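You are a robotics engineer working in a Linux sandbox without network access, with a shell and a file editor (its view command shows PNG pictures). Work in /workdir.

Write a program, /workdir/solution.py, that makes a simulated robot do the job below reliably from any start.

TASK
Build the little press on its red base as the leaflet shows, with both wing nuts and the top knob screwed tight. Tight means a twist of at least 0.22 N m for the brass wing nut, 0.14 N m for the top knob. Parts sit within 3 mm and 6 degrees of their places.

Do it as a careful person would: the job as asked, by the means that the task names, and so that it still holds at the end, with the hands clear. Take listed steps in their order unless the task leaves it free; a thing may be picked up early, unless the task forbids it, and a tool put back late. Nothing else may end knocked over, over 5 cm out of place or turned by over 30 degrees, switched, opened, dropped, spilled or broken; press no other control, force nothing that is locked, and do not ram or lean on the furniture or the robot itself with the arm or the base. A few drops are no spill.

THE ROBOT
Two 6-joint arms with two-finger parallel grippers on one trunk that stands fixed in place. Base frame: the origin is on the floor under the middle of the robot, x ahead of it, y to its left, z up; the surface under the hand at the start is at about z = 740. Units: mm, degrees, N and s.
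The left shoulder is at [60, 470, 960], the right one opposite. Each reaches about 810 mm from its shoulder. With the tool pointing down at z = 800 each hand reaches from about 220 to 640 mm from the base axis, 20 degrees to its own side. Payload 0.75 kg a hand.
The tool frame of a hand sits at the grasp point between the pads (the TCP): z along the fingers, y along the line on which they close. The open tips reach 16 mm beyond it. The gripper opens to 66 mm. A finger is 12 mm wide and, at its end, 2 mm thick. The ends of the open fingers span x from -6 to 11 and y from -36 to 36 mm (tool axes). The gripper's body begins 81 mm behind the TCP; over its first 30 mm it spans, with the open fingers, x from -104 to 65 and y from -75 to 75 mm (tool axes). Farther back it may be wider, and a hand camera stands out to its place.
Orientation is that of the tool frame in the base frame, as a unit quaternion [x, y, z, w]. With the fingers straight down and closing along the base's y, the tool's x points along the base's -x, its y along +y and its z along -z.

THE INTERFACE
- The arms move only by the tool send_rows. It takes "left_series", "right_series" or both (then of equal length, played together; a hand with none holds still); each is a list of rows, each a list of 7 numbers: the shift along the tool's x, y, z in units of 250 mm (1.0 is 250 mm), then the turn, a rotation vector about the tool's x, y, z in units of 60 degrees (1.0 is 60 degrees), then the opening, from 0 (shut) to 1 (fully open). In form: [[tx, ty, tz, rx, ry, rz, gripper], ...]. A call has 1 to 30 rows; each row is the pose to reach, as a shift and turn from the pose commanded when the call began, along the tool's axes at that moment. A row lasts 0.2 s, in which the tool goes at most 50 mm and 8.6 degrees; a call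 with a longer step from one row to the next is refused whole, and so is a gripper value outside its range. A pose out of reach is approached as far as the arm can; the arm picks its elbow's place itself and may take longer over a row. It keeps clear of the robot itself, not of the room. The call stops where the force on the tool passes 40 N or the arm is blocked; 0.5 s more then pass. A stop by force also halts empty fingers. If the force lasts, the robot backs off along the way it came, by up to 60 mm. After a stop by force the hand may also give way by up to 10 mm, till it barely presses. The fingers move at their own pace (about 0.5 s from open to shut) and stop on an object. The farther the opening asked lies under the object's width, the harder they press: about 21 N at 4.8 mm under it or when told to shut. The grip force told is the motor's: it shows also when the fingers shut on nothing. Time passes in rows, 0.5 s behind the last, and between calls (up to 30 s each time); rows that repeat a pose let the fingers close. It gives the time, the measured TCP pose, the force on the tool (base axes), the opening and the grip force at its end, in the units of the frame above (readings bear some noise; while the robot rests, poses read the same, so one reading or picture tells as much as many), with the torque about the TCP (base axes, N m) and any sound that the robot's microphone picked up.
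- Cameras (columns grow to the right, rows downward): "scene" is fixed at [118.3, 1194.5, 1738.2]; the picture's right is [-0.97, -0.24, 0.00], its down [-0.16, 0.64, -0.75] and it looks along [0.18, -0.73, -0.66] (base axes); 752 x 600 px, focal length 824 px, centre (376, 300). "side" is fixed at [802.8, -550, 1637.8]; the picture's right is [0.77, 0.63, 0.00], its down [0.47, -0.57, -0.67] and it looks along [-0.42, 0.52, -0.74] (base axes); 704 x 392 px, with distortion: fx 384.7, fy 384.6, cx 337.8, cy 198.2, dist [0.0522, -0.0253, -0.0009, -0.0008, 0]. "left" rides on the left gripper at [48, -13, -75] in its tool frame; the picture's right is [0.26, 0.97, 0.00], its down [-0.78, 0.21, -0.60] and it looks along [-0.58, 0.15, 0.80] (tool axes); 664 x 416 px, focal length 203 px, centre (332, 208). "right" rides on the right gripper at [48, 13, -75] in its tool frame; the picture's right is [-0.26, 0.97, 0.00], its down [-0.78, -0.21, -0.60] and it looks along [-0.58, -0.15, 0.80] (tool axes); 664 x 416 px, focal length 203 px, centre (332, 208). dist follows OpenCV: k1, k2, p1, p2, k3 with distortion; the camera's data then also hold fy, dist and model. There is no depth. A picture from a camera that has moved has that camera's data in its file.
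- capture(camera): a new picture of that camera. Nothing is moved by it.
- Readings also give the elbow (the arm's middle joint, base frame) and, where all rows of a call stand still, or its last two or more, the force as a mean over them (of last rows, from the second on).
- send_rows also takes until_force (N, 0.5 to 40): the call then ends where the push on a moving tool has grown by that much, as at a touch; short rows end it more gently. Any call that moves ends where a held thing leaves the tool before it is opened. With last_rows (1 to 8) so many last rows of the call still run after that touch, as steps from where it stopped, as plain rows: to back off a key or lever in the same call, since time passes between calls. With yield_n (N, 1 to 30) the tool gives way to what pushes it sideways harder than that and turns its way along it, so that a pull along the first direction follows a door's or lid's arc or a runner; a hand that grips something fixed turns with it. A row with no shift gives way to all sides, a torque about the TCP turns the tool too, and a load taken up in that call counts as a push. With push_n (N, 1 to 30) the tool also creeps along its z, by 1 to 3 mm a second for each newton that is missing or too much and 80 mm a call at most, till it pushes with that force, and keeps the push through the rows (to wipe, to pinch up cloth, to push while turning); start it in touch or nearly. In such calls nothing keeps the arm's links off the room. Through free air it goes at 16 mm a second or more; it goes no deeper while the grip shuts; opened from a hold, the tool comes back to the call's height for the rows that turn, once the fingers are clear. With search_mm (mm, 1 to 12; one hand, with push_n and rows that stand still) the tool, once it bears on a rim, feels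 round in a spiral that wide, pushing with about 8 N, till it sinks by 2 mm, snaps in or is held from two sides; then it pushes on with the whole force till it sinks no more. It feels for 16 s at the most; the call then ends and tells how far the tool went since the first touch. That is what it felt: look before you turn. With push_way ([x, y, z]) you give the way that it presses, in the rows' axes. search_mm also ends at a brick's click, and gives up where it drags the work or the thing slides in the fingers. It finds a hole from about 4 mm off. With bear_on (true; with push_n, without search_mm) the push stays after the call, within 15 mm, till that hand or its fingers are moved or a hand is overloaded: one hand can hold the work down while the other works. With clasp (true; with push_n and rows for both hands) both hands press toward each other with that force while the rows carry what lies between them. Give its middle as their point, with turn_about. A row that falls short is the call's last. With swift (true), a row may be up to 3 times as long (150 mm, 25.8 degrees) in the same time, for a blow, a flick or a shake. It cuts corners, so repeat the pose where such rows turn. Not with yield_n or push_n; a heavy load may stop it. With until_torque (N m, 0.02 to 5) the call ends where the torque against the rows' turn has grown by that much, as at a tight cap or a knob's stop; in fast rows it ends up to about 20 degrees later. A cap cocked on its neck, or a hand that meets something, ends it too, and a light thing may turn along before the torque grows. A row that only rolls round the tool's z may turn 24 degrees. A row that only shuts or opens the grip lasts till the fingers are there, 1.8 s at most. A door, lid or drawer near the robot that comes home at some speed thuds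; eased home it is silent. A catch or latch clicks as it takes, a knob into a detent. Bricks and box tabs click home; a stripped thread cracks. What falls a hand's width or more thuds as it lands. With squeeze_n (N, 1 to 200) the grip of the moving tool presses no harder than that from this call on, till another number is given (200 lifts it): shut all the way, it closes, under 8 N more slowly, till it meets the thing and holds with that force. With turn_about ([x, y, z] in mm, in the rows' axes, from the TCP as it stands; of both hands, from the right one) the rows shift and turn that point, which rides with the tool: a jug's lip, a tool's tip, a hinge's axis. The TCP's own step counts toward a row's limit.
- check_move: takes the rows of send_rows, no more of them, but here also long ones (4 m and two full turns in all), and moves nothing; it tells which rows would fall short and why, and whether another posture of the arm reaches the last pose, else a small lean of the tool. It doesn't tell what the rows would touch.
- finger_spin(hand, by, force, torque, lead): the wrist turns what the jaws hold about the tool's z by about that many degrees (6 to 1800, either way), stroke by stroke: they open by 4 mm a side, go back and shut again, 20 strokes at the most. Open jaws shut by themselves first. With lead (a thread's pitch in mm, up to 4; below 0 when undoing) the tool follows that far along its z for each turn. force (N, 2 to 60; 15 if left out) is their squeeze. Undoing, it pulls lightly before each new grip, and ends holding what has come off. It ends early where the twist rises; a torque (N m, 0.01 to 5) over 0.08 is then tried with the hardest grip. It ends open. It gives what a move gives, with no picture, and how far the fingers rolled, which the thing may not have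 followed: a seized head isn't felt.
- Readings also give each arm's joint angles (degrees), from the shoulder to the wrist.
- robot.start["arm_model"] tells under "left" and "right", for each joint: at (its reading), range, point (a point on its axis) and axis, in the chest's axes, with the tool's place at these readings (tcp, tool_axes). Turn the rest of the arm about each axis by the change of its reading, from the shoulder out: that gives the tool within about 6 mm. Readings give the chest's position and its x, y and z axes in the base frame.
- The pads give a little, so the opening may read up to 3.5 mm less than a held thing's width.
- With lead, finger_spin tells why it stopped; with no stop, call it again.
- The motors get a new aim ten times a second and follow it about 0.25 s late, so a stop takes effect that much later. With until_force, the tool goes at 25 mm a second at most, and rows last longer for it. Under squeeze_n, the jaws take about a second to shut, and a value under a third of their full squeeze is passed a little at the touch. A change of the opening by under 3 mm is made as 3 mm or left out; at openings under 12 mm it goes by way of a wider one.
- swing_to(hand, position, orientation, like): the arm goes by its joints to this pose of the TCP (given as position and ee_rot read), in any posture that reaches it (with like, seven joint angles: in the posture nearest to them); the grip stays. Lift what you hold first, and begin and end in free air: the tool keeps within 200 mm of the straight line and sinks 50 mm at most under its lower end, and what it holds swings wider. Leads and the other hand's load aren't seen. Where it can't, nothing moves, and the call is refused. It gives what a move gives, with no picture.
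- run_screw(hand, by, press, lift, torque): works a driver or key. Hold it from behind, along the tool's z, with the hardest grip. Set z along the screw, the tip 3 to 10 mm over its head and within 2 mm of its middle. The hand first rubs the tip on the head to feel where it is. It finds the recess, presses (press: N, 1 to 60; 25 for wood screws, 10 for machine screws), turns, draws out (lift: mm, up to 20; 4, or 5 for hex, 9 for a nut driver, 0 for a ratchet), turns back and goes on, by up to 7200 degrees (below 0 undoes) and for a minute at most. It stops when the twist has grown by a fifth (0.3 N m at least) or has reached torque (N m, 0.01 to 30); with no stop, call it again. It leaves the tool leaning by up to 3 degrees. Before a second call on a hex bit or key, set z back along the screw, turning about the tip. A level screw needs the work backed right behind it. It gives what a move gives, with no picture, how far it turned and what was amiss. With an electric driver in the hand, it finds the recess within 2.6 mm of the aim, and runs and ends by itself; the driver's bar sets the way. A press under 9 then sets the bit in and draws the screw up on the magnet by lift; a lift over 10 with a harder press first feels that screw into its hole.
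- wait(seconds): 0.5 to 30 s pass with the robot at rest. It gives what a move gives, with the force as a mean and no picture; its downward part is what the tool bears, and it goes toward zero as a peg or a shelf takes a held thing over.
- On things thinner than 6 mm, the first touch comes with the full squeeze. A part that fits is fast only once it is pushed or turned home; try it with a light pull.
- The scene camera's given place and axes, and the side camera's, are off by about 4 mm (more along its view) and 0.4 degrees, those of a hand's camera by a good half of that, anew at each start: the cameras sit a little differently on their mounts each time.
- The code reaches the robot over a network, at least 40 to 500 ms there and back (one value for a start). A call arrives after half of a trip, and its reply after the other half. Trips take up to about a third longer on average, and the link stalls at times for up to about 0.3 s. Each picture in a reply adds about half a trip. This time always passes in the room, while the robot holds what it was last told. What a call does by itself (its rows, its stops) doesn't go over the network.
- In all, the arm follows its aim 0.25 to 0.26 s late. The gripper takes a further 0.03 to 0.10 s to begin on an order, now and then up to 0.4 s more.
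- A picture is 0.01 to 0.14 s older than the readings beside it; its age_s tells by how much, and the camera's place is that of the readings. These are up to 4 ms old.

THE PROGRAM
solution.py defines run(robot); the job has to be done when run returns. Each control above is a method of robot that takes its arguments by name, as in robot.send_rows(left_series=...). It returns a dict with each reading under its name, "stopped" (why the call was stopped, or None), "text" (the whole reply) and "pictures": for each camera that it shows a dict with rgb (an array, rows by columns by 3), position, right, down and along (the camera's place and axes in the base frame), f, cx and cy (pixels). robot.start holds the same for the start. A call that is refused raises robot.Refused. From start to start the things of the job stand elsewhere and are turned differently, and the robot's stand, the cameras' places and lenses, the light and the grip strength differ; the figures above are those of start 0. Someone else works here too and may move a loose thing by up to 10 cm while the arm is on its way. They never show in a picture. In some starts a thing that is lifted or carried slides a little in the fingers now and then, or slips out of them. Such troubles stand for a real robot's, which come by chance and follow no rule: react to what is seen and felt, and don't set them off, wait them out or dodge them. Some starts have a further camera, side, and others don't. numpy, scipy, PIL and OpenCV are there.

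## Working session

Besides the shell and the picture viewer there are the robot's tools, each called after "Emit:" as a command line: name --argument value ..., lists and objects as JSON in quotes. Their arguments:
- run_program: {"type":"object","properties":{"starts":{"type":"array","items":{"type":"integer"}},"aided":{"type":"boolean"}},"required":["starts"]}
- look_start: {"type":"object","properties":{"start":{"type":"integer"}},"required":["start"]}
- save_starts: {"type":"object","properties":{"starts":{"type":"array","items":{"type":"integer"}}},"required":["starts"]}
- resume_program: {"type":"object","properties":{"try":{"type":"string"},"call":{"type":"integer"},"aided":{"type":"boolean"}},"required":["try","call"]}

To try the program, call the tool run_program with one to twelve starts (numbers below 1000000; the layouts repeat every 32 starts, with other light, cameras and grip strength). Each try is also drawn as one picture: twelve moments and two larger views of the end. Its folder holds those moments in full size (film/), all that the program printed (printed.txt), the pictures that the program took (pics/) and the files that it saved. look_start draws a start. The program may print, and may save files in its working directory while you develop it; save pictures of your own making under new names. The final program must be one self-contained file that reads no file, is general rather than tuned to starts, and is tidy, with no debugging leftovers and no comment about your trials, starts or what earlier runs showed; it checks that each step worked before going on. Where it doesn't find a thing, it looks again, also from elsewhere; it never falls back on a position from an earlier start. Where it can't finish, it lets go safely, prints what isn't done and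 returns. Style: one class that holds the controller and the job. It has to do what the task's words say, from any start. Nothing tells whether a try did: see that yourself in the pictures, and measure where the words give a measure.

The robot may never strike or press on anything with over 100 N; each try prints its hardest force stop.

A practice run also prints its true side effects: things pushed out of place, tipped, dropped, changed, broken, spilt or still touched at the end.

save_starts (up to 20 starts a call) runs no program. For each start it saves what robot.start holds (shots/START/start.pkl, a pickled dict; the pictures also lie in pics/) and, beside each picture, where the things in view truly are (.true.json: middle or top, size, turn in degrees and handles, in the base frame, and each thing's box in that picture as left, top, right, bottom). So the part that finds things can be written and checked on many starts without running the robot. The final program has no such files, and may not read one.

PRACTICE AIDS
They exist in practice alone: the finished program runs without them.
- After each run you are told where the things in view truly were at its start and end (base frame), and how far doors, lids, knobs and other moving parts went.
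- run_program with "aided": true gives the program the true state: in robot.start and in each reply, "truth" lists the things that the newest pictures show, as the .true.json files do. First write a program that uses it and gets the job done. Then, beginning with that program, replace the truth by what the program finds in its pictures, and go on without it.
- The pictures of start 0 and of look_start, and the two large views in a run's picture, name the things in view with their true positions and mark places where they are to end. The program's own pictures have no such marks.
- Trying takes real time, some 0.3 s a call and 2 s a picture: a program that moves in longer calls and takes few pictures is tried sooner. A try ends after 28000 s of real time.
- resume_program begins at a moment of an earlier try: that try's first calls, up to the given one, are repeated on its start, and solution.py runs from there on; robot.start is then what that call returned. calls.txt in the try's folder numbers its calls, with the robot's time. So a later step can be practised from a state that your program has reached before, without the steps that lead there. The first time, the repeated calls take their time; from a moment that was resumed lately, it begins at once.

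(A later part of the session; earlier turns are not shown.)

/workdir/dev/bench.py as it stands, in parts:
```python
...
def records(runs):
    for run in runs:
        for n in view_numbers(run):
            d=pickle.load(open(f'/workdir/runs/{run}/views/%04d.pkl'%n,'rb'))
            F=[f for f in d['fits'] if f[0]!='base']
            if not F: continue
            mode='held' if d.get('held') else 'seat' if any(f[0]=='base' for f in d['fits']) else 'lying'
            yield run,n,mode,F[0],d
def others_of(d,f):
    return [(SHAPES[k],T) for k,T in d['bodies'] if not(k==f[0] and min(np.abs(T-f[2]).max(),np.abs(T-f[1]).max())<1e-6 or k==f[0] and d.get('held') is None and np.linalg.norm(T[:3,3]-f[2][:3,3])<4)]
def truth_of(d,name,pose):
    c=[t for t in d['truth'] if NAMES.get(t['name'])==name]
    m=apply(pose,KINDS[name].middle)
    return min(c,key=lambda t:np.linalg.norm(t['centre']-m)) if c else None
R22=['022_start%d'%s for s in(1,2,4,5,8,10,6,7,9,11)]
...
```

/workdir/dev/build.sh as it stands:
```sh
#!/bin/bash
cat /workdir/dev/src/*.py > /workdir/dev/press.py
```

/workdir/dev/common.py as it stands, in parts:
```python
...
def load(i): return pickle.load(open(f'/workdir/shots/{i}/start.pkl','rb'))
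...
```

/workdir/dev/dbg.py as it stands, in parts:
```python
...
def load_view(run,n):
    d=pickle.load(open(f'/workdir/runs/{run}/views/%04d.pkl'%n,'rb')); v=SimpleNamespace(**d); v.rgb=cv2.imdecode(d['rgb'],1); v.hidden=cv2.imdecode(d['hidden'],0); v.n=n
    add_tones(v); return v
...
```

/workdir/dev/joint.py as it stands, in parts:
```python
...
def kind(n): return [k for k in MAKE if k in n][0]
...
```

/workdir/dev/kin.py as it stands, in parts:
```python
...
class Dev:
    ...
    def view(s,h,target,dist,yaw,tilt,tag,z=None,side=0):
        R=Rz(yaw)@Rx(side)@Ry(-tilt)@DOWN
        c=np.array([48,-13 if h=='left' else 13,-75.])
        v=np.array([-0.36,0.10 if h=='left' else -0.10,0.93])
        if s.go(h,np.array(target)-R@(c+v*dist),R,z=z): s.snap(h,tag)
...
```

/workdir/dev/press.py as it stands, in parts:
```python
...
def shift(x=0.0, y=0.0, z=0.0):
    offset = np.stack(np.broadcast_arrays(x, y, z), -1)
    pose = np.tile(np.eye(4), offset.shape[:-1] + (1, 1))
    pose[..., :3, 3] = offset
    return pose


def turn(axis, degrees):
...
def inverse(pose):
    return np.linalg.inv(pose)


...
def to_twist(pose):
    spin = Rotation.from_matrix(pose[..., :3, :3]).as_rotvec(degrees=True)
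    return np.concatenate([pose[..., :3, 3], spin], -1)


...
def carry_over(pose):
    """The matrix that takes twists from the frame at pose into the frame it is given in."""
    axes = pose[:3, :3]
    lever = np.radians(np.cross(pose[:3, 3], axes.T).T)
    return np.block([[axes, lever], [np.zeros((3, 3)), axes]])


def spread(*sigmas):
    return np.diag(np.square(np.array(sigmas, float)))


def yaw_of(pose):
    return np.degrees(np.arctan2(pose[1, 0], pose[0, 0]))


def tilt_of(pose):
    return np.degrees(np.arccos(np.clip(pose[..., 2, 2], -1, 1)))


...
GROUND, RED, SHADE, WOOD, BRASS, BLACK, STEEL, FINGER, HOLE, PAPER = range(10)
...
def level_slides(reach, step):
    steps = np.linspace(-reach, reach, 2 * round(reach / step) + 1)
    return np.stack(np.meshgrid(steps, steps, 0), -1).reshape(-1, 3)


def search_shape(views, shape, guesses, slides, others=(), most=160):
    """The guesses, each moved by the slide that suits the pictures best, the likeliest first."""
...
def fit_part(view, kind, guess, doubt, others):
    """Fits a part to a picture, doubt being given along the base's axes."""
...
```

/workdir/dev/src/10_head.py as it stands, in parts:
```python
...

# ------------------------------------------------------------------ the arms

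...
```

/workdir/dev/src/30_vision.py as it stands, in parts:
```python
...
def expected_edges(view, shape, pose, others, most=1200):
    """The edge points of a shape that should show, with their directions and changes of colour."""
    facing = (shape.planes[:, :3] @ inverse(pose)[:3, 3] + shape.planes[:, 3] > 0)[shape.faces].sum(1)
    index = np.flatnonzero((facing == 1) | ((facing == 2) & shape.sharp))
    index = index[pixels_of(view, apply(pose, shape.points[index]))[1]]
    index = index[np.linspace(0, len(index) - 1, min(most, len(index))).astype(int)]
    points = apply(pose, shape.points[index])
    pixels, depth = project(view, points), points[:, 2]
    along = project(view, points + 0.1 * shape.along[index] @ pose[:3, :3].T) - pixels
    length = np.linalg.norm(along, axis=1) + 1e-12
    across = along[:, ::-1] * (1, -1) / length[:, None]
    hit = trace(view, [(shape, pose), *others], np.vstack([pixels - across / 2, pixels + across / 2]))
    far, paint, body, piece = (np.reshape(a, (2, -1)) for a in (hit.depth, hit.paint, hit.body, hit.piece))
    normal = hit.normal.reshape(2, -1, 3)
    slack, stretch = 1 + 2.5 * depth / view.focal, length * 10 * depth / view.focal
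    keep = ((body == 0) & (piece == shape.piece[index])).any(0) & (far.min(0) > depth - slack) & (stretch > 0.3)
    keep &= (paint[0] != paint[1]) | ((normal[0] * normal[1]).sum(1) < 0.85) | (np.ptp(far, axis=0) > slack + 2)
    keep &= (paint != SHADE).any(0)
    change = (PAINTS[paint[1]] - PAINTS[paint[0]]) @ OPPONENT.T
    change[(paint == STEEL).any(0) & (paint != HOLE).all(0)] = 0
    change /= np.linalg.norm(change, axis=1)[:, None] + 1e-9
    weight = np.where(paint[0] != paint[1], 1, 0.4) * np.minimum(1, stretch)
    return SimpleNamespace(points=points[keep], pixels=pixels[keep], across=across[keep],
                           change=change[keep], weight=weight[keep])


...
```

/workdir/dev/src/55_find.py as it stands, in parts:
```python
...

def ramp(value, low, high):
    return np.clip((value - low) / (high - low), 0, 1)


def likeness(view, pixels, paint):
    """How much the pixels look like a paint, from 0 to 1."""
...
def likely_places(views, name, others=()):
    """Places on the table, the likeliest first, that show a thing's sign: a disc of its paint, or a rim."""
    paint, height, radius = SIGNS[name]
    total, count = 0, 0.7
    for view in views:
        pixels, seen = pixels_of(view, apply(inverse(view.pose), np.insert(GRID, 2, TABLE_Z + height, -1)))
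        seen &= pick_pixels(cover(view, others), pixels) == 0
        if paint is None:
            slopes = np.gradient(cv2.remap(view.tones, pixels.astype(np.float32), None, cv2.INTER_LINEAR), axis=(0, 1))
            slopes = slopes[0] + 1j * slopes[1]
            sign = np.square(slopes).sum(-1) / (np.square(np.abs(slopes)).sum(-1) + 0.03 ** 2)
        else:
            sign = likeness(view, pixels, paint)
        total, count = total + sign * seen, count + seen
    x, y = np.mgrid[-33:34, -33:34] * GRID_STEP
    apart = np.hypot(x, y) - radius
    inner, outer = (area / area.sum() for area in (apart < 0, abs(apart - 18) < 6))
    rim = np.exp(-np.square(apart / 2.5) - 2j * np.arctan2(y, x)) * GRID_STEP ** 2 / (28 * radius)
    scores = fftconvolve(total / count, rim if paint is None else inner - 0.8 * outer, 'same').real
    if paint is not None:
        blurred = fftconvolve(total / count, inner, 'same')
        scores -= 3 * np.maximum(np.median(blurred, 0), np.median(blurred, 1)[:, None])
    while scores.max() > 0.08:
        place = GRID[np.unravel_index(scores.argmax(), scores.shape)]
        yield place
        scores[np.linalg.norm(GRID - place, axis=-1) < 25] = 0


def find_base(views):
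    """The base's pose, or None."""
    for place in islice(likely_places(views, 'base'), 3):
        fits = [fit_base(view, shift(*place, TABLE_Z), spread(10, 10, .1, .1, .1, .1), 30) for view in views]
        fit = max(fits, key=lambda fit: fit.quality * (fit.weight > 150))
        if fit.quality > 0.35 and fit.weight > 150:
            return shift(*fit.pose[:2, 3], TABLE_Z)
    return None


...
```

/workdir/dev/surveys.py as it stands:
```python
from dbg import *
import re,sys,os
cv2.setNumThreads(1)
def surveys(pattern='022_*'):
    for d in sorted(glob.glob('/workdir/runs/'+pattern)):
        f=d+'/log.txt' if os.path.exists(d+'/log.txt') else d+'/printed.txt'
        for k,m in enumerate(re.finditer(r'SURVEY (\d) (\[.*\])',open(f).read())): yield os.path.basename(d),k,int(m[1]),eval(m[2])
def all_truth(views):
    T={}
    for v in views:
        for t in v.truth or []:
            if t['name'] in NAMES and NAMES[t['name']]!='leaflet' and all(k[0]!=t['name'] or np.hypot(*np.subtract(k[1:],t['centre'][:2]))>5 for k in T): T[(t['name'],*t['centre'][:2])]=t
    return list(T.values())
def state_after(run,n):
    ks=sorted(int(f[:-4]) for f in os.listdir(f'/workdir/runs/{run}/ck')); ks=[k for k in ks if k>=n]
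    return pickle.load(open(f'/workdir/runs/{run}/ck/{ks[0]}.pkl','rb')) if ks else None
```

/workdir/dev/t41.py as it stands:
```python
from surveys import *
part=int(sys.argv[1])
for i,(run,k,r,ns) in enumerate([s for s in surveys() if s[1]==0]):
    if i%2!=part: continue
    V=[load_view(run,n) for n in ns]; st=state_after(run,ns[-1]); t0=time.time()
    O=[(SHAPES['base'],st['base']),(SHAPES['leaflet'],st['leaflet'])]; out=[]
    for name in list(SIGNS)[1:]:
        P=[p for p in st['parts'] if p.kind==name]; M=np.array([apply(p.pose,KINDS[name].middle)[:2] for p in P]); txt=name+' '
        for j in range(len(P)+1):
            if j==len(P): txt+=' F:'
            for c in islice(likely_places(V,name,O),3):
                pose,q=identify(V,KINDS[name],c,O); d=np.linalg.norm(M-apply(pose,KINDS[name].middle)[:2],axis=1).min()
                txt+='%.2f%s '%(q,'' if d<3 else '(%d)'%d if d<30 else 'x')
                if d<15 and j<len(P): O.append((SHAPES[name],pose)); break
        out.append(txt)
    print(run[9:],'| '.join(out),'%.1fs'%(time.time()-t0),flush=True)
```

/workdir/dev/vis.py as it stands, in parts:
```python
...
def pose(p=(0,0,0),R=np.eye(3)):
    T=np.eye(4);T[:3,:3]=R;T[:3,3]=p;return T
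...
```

View /workdir/view/a.png

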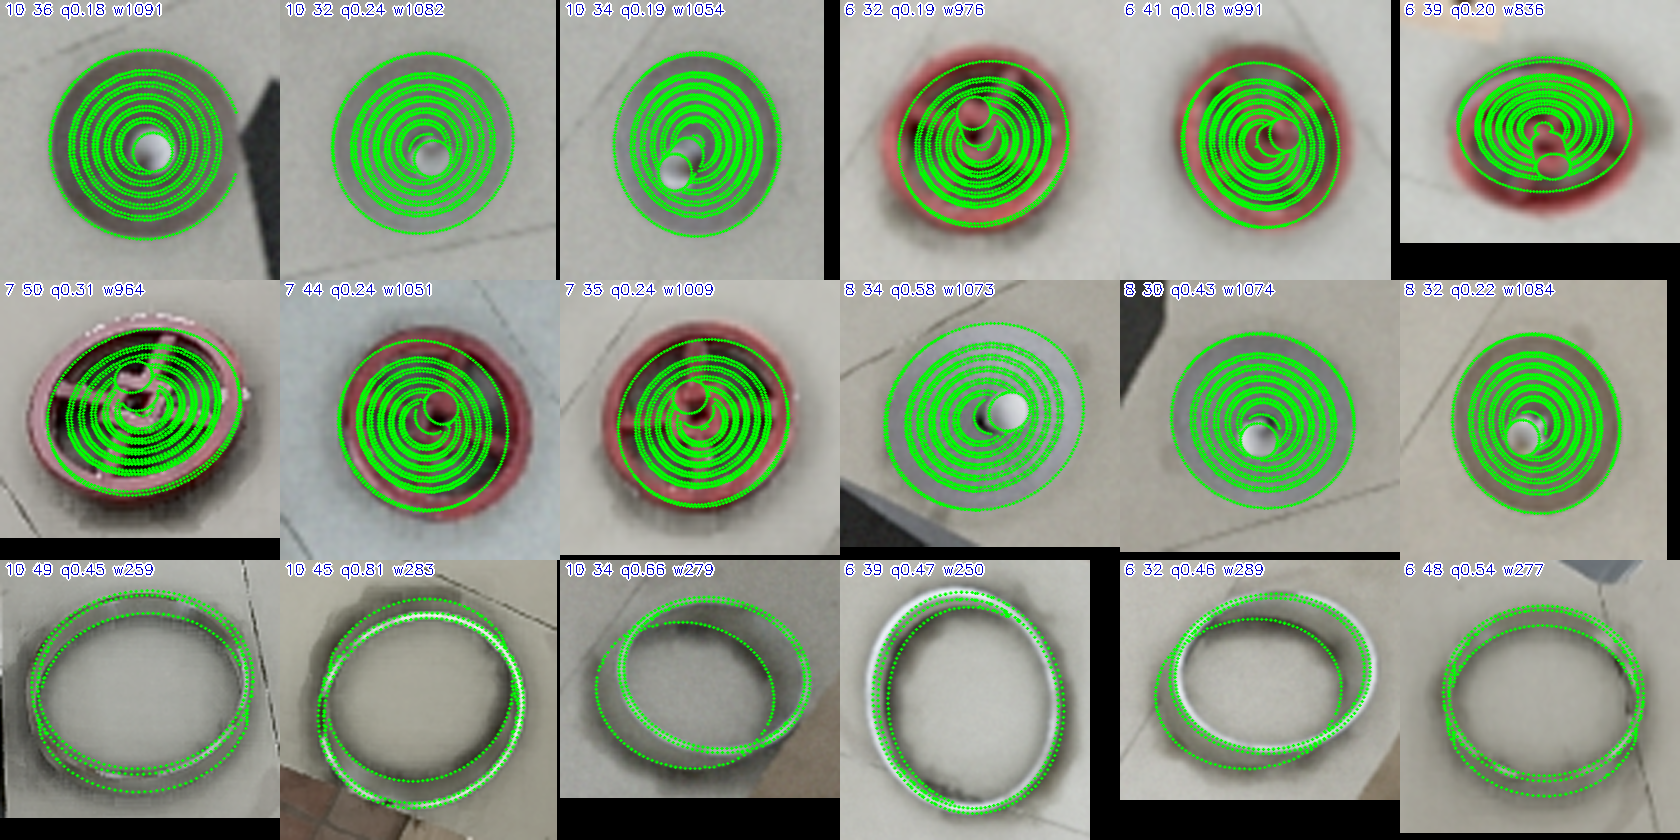

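```bash
cd /workdir/dev; python - <<'E'
p='src/30_vision.py'; s=open(p).read()
s=s.replace("""    keep &= (paint != SHADE).any(0)
""","""    fine = np.where((paint == HOLE).any(0), ramp(depth / view.focal, 1.3, 0.6), 1)
    keep &= (paint != SHADE).any(0) & (fine > 0)
""").replace("* np.minimum(1, stretch)\n","* np.minimum(1, stretch) * fine\n")
open(p,'w').write(s)
p='src/55_find.py'; s=open(p).read()
r='''def ramp(value, low, high):
    return np.clip((value - low) / (high - low), 0, 1)


'''
s=s.replace(r,'').replace("        yield place\n","        yield place, scores.max()\n").replace("for place in islice(likely_places(views, 'base'), 3)","for place, _ in islice(likely_places(views, 'base'), 3)")
open(p,'w').write(s)
p='src/10_head.py'; s=open(p).read()
s=s.replace("# ------------------------------------------------------------------ the arms",r+"# ------------------------------------------------------------------ the arms"); open(p,'w').write(s)
E
./build.sh; sed -i "s/for c in islice(likely_places(V,name,O),3)/for c,sc in islice(likely_places(V,name,O),3 if j<len(P) else 2)/; s/txt+='%.2f%s '%(q,/txt+='%d:%d%s '%(100*sc,100*q,/" t41.py; export OMP_NUM_THREADS=1; python t41.py 0 > /tmp/a & python t41.py 1 >/tmp/b; wait; cat /tmp/a /tmp/b
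```

```text
1 beam 52:61  F:32:0x 32:0x | wheel 47:60  F:| hoop 62:81  F:48:79 31:79 | plate 60:72  F:51:11x 28:11x | stave 51:65 45:56 38:58 36:72 33:63  F:20:20 19:0x | nut 48:55 46:68  F:20:0x 8:11x | knob 50:80  F:29:0x 29:0x  39.4s
11 beam 54:69  F:34:0x 25:0x | wheel 56:61  F:| hoop 59:77  F:36:28(17) 35:0x | plate 65:67  F:53:27x 28:52x | stave 42:38 37:62 42:72 40:68 32:73  F:16:0x 16:10x | nut 68:69 59:70  F:14:22x | knob 82:72  F:48:40x 40:41x  35.2s
4 beam 53:69  F:29:0x 27:0x | wheel 60:68  F:| hoop 55:71(3)  F:40:87(4) 39:81(3) | plate 48:11x 47:64  F:48:11x 27:0x | stave 53:62 47:76 41:67 51:72 39:69  F:21:58 19:0x | nut 58:69 40:58  F:20:17x 16:13x | knob 72:83  F:33:12x 27:10x  50.3s
6 beam 29:59  F:28:0x 26:0x | wheel 58:58  F:| hoop 52:48(13)  F:42:11 36:44(10) | plate 62:71  F:51:22x 25:50x | stave 59:62 53:55 57:49 47:64 37:35  F:14:0x 13:0x | nut 42:30 33:62  F:11:15x 11:0x | knob 53:46(6)  F:35:0x 35:23x  52.7s
8 beam 56:71  F:31:0x 31:0x | wheel 51:61  F:| hoop 52:72  F:36:0x 34:10x | plate 62:80  F:46:33x 27:57x | stave 52:53 47:60 47:64(3) 38:80 37:59  F:21:43(6) 13:0x | nut 56:76 49:68(3)  F:11:11x 11:16x | knob 51:61  F:38:38x 33:38x  44.1s
10 beam 59:66  F:23:0x 23:0x | wheel 48:54  F:| hoop 51:63(4)  F:36:14x 36:78(5) | plate 65:84  F:53:0x 28:57x | stave 50:66 47:39 40:41 40:56 31:56  F:13:0x 13:0x | nut 52:81 41:70  F:14:0x 12:10x | knob 73:79  F:35:0x 33:17x  41.1s
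2 beam 37:65  F:38:0x 27:0x | wheel 53:63  F:| hoop 54:80  F:41:36(15) 35:47 | plate 64:86  F:50:10x 25:53x | stave 57:54 50:64 46:63 44:74 44:65  F:16:0x 14:0x | nut 64:70 57:63  F:18:0x 17:0x | knob 54:81  F:28:29x 28:0x  42.2s
5 beam 58:71  F:28:0x 22:0x | wheel 53:60  F:| hoop 54:71  F:38:57 35:39(8) | plate 59:70  F:58:23x 29:50x | stave 50:71 32:72 48:69 32:47 31:46  F:13:0x 12:0x | nut 59:74 30:45  F:10:12x 10:17x | knob 62:83  F:48:0x 37:0x  40.3s
7 beam 32:0x 29:0x 28:0x  F:32:0x 29:0x | wheel 57:62  F:| hoop 60:86  F:46:86 37:0x | plate 61:74  F:57:20x 34:42x | stave 49:56 48:63 48:59 39:73 38:59(3)  F:25:0x 19:0x | nut 57:60 56:72  F:16:10x 9:11x | knob 74:78  F:55:15x 55:25x  50.0s
9 beam 44:58  F:39:0x 32:0x | wheel 52:47  F:| hoop 65:74  F:47:75 41:0x | plate 64:56  F:60:10x 26:42x | stave 53:45 58:48 50:50 50:52 45:58  F:20:0x 16:0x | nut 54:51 40:53  F:10:13x 10:0x | knob 63:75  F:36:40x 36:10x  59.3s
```

```bash
cd /workdir/dev; cat lg.sh; W=170 ./lg.sh 022_start4 0 2000 '!!|STOPPED|ADVANCE|pick_up|withdraw' | tail -42 | cut -c1-170
```

```text
#!/bin/bash
# lg.sh run from to [regex]
f=/workdir/runs/$1/log.txt; [ -f $f ] || f=/workdir/runs/$1/printed.txt
awk -v a=$2 -v b=$3 '{n=$1+0; if (n>0) c=n; if (c>=a && c<=b) print}' $f | grep -E "${4:-.}" | sed 's/  */ /g' | cut -c1-${W:-210}
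48 121s ADVANCE plate
48 121s > pick_up nut left cost 18.2 seat None lean 29 30 w11 [574.9 68.8 748.4 y-2 t90] -> [320.6 -116.6 748.5 y-72 t90] cpu 1
64 171s < pick_up True
78 190s ADVANCE plate
78 190s > pick_up plate left cost 1.3 seat 0 lean 10 10 w15 [677.8 393.6 740.1 y0 t0] -> [462.1 41.5 754.0 y-45 t0] cpu 0
89 206s < pick_up True
111 234s ADVANCE stave
111 234s > pick_up stave left cost 1.1 seat 0 lean 19 19 w8 [452.2 212.2 739.7 y27 t0] -> [512.1 41.5 754.0 y0 t0] cpu 0
123 250s < pick_up True
140 273s ADVANCE stave
140 273s > pick_up stave left cost 3.2 seat 4 lean 30 30 w8 [523.8 246.8 739.9 y-73 t0] -> [477.5 -6.1 754.0 y-72 t0] cpu 0
152 290s < pick_up True
171 314s ADVANCE stave
171 314s > pick_up stave left cost 0.8 seat 1 lean 0 0 w8 [336.4 119.3 740.1 y107 t0] -> [477.5 89.0 754.0 y72 t0] cpu 0
181 326s < pick_up True
203 356s !! fit_in it does not sit right
203 356s > withdraw 
225 401s ADVANCE stave
225 401s > pick_up stave left cost 3.2 seat 1 lean 0 0 w8 [475.8 89.2 759.7 y73 t1] -> [477.5 89.0 754.0 y72 t0] cpu 0
234 421s < pick_up True
236 423s !! fit_in out of reach
236 423s > withdraw 
260 476s ADVANCE stave
260 476s > pick_up stave left cost 1.4 seat 1 lean 10 10 w8 [460.6 519.3 739.8 y-120 t0] -> [477.5 89.0 754.0 y72 t0] cpu 0
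260 476s !! pick_up there is no free way
260 476s > withdraw 
321 616s ADVANCE stave
321 616s > pick_up stave left cost 3.0 seat 1 lean 9 10 w8 [347.3 209.8 740.2 y-58 t0] -> [477.5 89.0 754.0 y72 t0] cpu 0
321 616s !! pick_up there is no free way
321 616s > withdraw 
382 750s ADVANCE stave
382 750s > pick_up stave left cost 3.0 seat 1 lean 29 29 w8 [460.6 519.3 739.8 y-120 t0] -> [477.5 89.0 754.0 y72 t0] cpu 0
393 767s < pick_up True
467 871s !! fit_in it is not in its place
467 871s > withdraw 
489 919s ADVANCE stave
489 919s > pick_up stave left cost 3.1 seat 1 lean 30 29 w8 [347.3 209.8 740.2 y-58 t0] -> [477.5 89.0 754.0 y72 t0] cpu 0
499 943s < pick_up True
571 1046s !! fit_in it does not sit right
571 1046s > withdraw 
593 1094s > withdraw 
```

```bash
cd /workdir/dev; W=200 ./lg.sh 022_start4 225 262 | head -30; python - <<'E'
from surveys import *
st=pickle.load(open('/workdir/runs/022_start4/ck/260.pkl','rb'))
for a in st['arms']: print(a.side,a.joints.round(0),a.parked,a.held)
for p in st['parts']: print(p.kind,p.pose[:3,3].round(0),round(float(tilt_of(p.pose))),p.seat)
print(st['leaflet'][:3,3],yaw_of(st['leaflet']))
E
```

```text
225 401s SURVEY 0 [207, 209, 211, 213, 216, 218, 220, 222, 224, 225]
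225 401s stock cpu 6 12 parts; leaflet [701.3 37.4 742.1 y16 t0]
225 401s ADVANCE stave
225 401s > pick_up stave left cost 3.2 seat 1 lean 0 0 w8 [475.8 89.2 759.7 y73 t1] -> [477.5 89.0 754.0 y72 t0] cpu 0
227 412s fit stave q0.51 w80 [475.7 89.2 759.8 y72 t1] moved [-0.1 0.1 0.1 0.1 -0.3 -1. ] true [475 95 794] y73 t0 z[754 834]
227 412s lies [475.7 89.2 759.8 y72 t1]
229 415s fit stave q0.50 w89 [475.6 89.4 759.7 y73 t1] moved [ 0.2 0.2 -0.1 0. 0.1 0.3] true [475 95 794] y73 t0 z[754 834]
231 418s settle S(0.8 -0.2 8.3) (-0.4 0.7 1.4|2) [-0.3 -0.1 0. ] elbow 41
232 419s gap 0 -> 8.1 force 20.6
234 421s fit stave q0.42 w73 [475.7 88.5 773.5 y73 t1] moved [-1.9 -1.7 -3.6 -1.1 1. -0.1] true [474 95 811] y74 t1 z[770 851]
234 421s in hand [-1.3 -0.5 3.7 0.6 -1.6 0.1]
234 421s < pick_up True
234 421s > fit_in 
236 423s fit stave q0.53 w46 [492.9 77.4 785.9 y71 t16] moved [ -7.7 -19.4 -1.5 -14.7 5.6 0. ] true [476 97 825] y73 t0 z[784 865]
236 423s in hand [ -2.5 -0.7 2.7 0.3 -17.4 0. ]
236 423s base error [ 0.3 -0.5 -0.1 0. -0. 0. ]
236 423s !! fit_in out of reach
stave: out of reach
236 423s > withdraw 
240 434s > take_stock 
241 438s TEXT ['heard: thud, thud, thud']
260 476s SURVEY 0 [242, 244, 246, 248, 251, 253, 255, 257, 259, 260]
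260 476s stock cpu 10 12 parts; leaflet [701.0 37.7 741.9 y16 t0]
260 476s new stave [724.4 274.9 746.2 y-3 t91] true [508 50 794] y-1 t0 z[754 834]
260 476s ADVANCE stave
260 476s > pick_up stave left cost 1.4 seat 1 lean 10 10 w8 [460.6 519.3 739.8 y-120 t0] -> [477.5 89.0 754.0 y72 t0] cpu 0
260 476s !! pick_up there is no free way
stave: there is no free way
260 476s > withdraw 
261 487s > take_stock Traceback (most recent call last):
  File "<stdin>", line 2, in <module>
FileNotFoundError: [Errno 2] No such file or directory: '/workdir/runs/022_start4/ck/260.pkl'
```

```bash
cd /workdir/dev; cat holds.py | head -30; cat > t44.py <<'E'
from bench import *
part=int(sys.argv[1])
for run,n,mode,f,d in records(R22[part::2]):
    if mode!='held': continue
    v=load_view(run,n); kind=KINDS[f[0]]; O=others_of(d,f); t=truth_of(d,f[0],f[1]); tool=d['tool']; grip=inverse(tool)@f[1]
    swings = np.r_[turn(Y, np.arange(-24, 25, 8)), turn(X, np.array([-18, -12, -6, 6, 12, 18]))]
    G=tool@(shift(*PAD) @ swings @ shift(*-PAD) @ grip)
    lever = np.kron(np.eye(2), f[1][:3, :3]) @ carry_over(inverse(grip) @ shift(*PAD))
    doubt = lever @ spread(1.5, .15, 1.5, .7, 1.5, .2 + d['gap'] / 50) @ lever.T
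    f0=fit_part(v,kind,f[1],doubt,O)
    A=[fit_part(v,kind,g,4*doubt,O) for g in search_shape([v],kind.shape,G,level_slides(6, 1) @ tool[:3, [X, Z, Y]].T,O)[:2] if np.abs(to_twist(inverse(f0.pose) @ g)).max() > 2]
    A=[a for a in A if a.sound and a.quality>f0.quality+.03 and np.abs(to_twist(inverse(f0.pose) @ a.pose)).max() > 2]
    if A or f0.quality<.35:
        print(run[9:],n,f[0],'true t%d'%t['tilt'],'guess t%.0f'%tilt_of(f[1]),'| q%.2f w%d t%.0f'%(f0.quality,f0.weight,tilt_of(f0.pose)),'|',' '.join('q%.2f w%d t%.0f %s'%(a.quality,a.weight,tilt_of(a.pose),to_twist(shift(*-PAD)@inverse(tool)@a.pose@inverse(f0.pose)@tool@shift(*PAD)).round(0).astype(int)) for a in A),flush=True)
E
export OMP_NUM_THREADS=1; python t44.py 0 > /tmp/a & python t44.py 1 >/tmp/b; wait; cat /tmp/a /tmp/b | sed 's/  */ /g'
```

```text
from dbg import *
import sys,re
# true motion of held parts relative to the tool
for run in sys.argv[1:]:
    calls=pickle.load(open(f'/workdir/runs/{run}/calls.pkl','rb'))
    T=None; held={}; out=[]
    for n,name,kw,r in calls:
        T=r.get('truth') or T
        if name=='capture' or 'left_position' not in r: continue
        for side in('left','right'):
            tool=PressBuilder.read_pose(r,side); g=r[side+'_finger_gap']; f=r[side+'_grasp_force']
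            if f>10 and g>1.5:
                c=[t for t in T if t['name'] in NAMES and t['name']!='leaflet']
                t=min(c,key=lambda t:np.linalg.norm(np.array(t['centre'])-tool[:3,3]))
                rel=apply(inverse(tool),np.array(t['centre'],float))
                if side in held:
                    h=held[side]; d=rel-h['rel']
                    if np.linalg.norm(d)>3.5: h['ev'].append('%d:%s t%d z%d'%(n,d.round(0).astype(int),t['tilt'],tool[2,3]))
                    h['rel']=rel; h['end']=r['time_s']
                else: held[side]=dict(n=n,t=r['time_s'],end=r['time_s'],name=NAMES[t['name']],rel=rel,ev=[])
            elif side in held:
                h=held.pop(side); slip=f>10
                out.append('%s@%d %.0fs %s%s'%(h['name'],h['n'],h['end']-h['t'],' '.join(h['ev'][:4]),' SLIP@%d t+%.0f'%(n,r['time_s']-h['t']) if slip else ''))
    print(run,' | '.join(out))
1 178 stave true t3 guess t1 | q0.43 w62 t1 | q0.52 w63 t7 [ 1 0 0 0 -6 0]
1 180 stave true t3 guess t0 | q0.42 w60 t0 | q0.45 w63 t7 [ 1 0 0 -1 -7 0]
1 195 stave true t4 guess t0 | q0.41 w60 t1 | q0.49 w66 t7 [ 1 0 0 0 -6 0]
1 197 stave true t4 guess t0 | q0.43 w61 t1 | q0.49 w65 t7 [ 0 0 1 0 -6 0]
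1 214 stave true t1 guess t0 | q0.31 w60 t0 | q0.68 w61 t1 [-3 0 3 0 0 0] q0.42 w61 t14 [ -1 0 0 1 -14 0]
1 227 stave true t0 guess t0 | q0.28 w70 t0 | q0.42 w65 t6 [-1 0 2 0 -6 0] q0.68 w66 t0 [-4 0 4 0 0 0]
1 241 stave true t2 guess t1 | q0.33 w74 t1 | q0.46 w70 t5 [-1 0 2 -1 -5 0]
4 64 nut true t92 guess t91 | q0.44 w68 t91 | q0.58 w66 t86 [-1 0 2 6 -1 0]
4 66 nut true t97 guess t90 | q0.58 w66 t90 | q0.61 w60 t90 [-2 0 4 0 -3 0]
4 234 stave true t1 guess t1 | q0.44 w57 t1 | q0.59 w58 t0 [-1 0 6 0 -1 -1] q0.53 w73 t7 [ 0 0 4 -1 -8 0]
4 236 stave true t0 guess t0 | q0.52 w61 t1 | q0.55 w57 t5 [-2 0 6 -5 -2 0]
4 396 stave true t8 guess t0 | q0.40 w61 t1 | q0.53 w59 t13 [ 1 0 -1 1 -13 0] q0.58 w63 t8 [ 2 0 -5 1 -8 0]
4 398 stave true t8 guess t0 | q0.44 w59 t0 | q0.59 w61 t12 [ 2 0 -5 1 -12 0] q0.61 w64 t8 [ 1 0 -4 0 -8 0]
4 412 stave true t4 guess t1 | q0.50 w64 t1 | q0.57 w67 t6 [ 1 0 -4 1 -6 0]
4 414 stave true t4 guess t0 | q0.45 w61 t1 | q0.58 w69 t6 [ 0 0 -2 1 -5 0]
4 445 stave true t13 guess t1 | q0.28 w59 t1 | q0.51 w50 t16 [-3 0 -7 17 0 0] q0.57 w61 t12 [ 1 0 -7 12 1 0]
4 447 stave true t30 guess t0 | q0.24 w75 t0 | 
4 502 stave true t8 guess t0 | q0.48 w65 t0 | q0.57 w66 t6 [ 0 0 -3 0 -6 0] q0.52 w62 t12 [ 2 0 -7 2 -12 0]
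4 504 stave true t2 guess t0 | q0.48 w64 t1 | q0.56 w56 t5 [-1 0 1 -1 4 0]
8 90 stave true t6 guess t0 | q0.22 w68 t0 | q0.47 w63 t7 [ 1 0 0 0 -7 0] q0.45 w69 t14 [ 0 0 0 1 -14 0]
8 92 stave true t11 guess t0 | q0.36 w71 t1 | q0.52 w64 t8 [ 0 0 4 -1 8 0]
8 117 stave true t4 guess t1 | q0.46 w67 t1 | q0.49 w63 t6 [-1 0 3 -1 4 0]
8 258 stave true t4 guess t0 | q0.46 w63 t0 | q0.62 w75 t6 [-3 0 5 0 5 0] q0.62 w72 t4 [-1 0 3 0 4 0]
8 307 stave true t1 guess t1 | q0.43 w73 t1 | q0.67 w63 t0 [-2 0 5 1 0 0] q0.54 w62 t3 [0 0 3 4 2 0]
8 309 stave true t1 guess t0 | q0.56 w58 t1 | q0.68 w63 t0 [-2 0 3 0 1 0]
8 311 stave true t1 guess t0 | q0.62 w61 t1 | q0.70 w64 t1 [-2 0 3 0 1 0]
8 389 stave true t2 guess t2 | q0.34 w62 t2 | q0.45 w51 t8 [-2 0 4 0 -9 0]
8 391 stave true t10 guess t0 | q0.39 w48 t1 | q0.57 w62 t10 [ -2 0 -1 -10 -1 0]
8 393 stave true t18 guess t0 | q0.34 w54 t0 | q0.38 w40 t12 [ -1 0 4 -12 0 0] q0.43 w48 t6 [ 0 0 3 -6 1 0]
8 409 stave true t13 guess t0 | q0.33 w46 t1 | q0.40 w53 t11 [ 1 0 -5 11 1 0] q0.49 w63 t12 [ 3 0 -4 -11 5 0]
8 411 stave true t13 guess t0 | q0.32 w46 t0 | q0.53 w52 t7 [ 2 0 -2 -6 -1 0]
8 424 stave true t12 guess t1 | q0.31 w45 t1 | q0.56 w54 t7 [ 4 0 -4 -6 1 0] q0.45 w56 t11 [ 0 0 -3 12 0 0]
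8 426 stave true t12 guess t0 | q0.35 w46 t0 | q0.53 w56 t6 [ 4 0 -3 -5 1 0] q0.41 w68 t17 [ 5 0 -5 -17 1 0]
8 440 stave true t12 guess t1 | q0.35 w45 t1 | q0.56 w55 t6 [ 4 0 -3 -6 1 0] q0.41 w60 t12 [ 0 0 -3 13 0 0]
8 442 stave true t11 guess t0 | q0.29 w45 t0 | q0.55 w51 t7 [ 3 0 -7 -7 -1 0]
8 458 stave true t7 guess t2 | q0.33 w45 t1 | q0.51 w54 t4 [ 4 0 -5 -5 0 0]
9 447 wheel true t1 guess t1 | q0.33 w291 t1 | 
9 484 knob true t7 guess t0 | q0.58 w56 t0 | q0.72 w46 t24 [ 0 0 -1 1 -24 0] q0.71 w42 t16 [ 1 0 -1 1 -16 -1]
9 523 knob true t0 guess t0 | q0.15 w54 t0 | q0.63 w61 t8 [2 0 2 0 8 0] q0.52 w48 t24 [ 3 0 3 0 -24 2]
9 526 knob true t7 guess t0 | q0.58 w53 t0 | q0.64 w60 t16 [-1 0 1 0 16 1]
2 115 stave true t5 guess t0 | q0.39 w48 t0 | q0.54 w53 t9 [-1 0 2 1 -8 0] q0.70 w63 t4 [-2 0 3 4 1 0]
2 152 stave true t8 guess t1 | q0.36 w107 t2 | q0.56 w106 t8 [ 2 0 -1 0 -5 0] q0.55 w95 t1 [-4 0 -5 0 1 0]
2 164 stave true t5 guess t0 | q0.39 w100 t1 | q0.64 w93 t7 [ 3 0 3 0 -6 1]
2 302 stave true t1 guess t0 | q0.40 w114 t2 | q0.61 w106 t1 [1 0 3 0 0 0]
5 157 stave true t1 guess t1 | q0.14 w127 t1 | 
5 308 stave true t7 guess t1 | q0.40 w139 t3 | q0.60 w138 t5 [ 0 0 0 1 -3 0]
5 492 stave true t3 guess t5 | q0.27 w174 t5 | q0.46 w166 t3 [0 0 2 0 5 0] q0.40 w173 t4 [1 0 2 2 1 0]
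5 494 stave true t3 guess t1 | q0.40 w189 t1 | q0.49 w171 t3 [ 1 0 -4 0 -1 1] q0.46 w160 t5 [ 1 0 -5 0 -4 0]
5 508 stave true t0 guess t3 | q0.20 w185 t2 | q0.32 w168 t5 [ 2 0 1 -1 5 0] q0.43 w157 t3 [ 1 0 -3 3 -2 0]
5 510 stave true t4 guess t0 | q0.34 w175 t0 | q0.47 w173 t3 [ 1 0 -7 1 -3 0]
10 215 stave true t1 guess t0 | q0.50 w51 t0 | q0.58 w48 t7 [ 1 0 0 1 -7 0]
10 271 hoop true t1 guess t1 | q0.37 w92 t2 | q0.41 w107 t5 [ 1 0 6 -1 -7 1]
10 274 hoop true t2 guess t0 | q0.36 w88 t1 | q0.61 w87 t6 [ 4 0 3 -1 -5 -1]
10 350 nut true t28 guess t35 | q0.67 w121 t32 | q0.79 w121 t28 [-1 0 0 1 4 0] q0.79 w122 t30 [-1 0 1 1 2 0]
10 481 nut true t90 guess t87 | q0.77 w96 t88 | q0.81 w95 t89 [0 0 0 3 1 1]
7 131 nut true t90 guess t87 | q0.56 w122 t89 | q0.60 w120 t92 [ 1 0 -1 2 -3 -1]
11 222 nut true t90 guess t90 | q0.47 w120 t91 | q0.59 w126 t83 [ 2 0 -2 -9 3 1] q0.65 w125 t87 [ 2 0 -2 -5 1 2]
11 225 nut true t93 guess t90 | q0.70 w124 t91 | q0.74 w105 t95 [ 1 0 -2 0 -6 0]
11 248 nut true t90 guess t88 | q0.34 w123 t88 | q0.57 w111 t89 [ 0 0 1 9 1 -6] q0.59 w109 t88 [-1 0 3 4 1 -4]
11 412 knob true t6 guess t0 | q0.47 w52 t0 | q0.51 w42 t24 [ 0 0 1 0 -24 0] q0.59 w53 t6 [-1 0 2 6 -1 1]
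```

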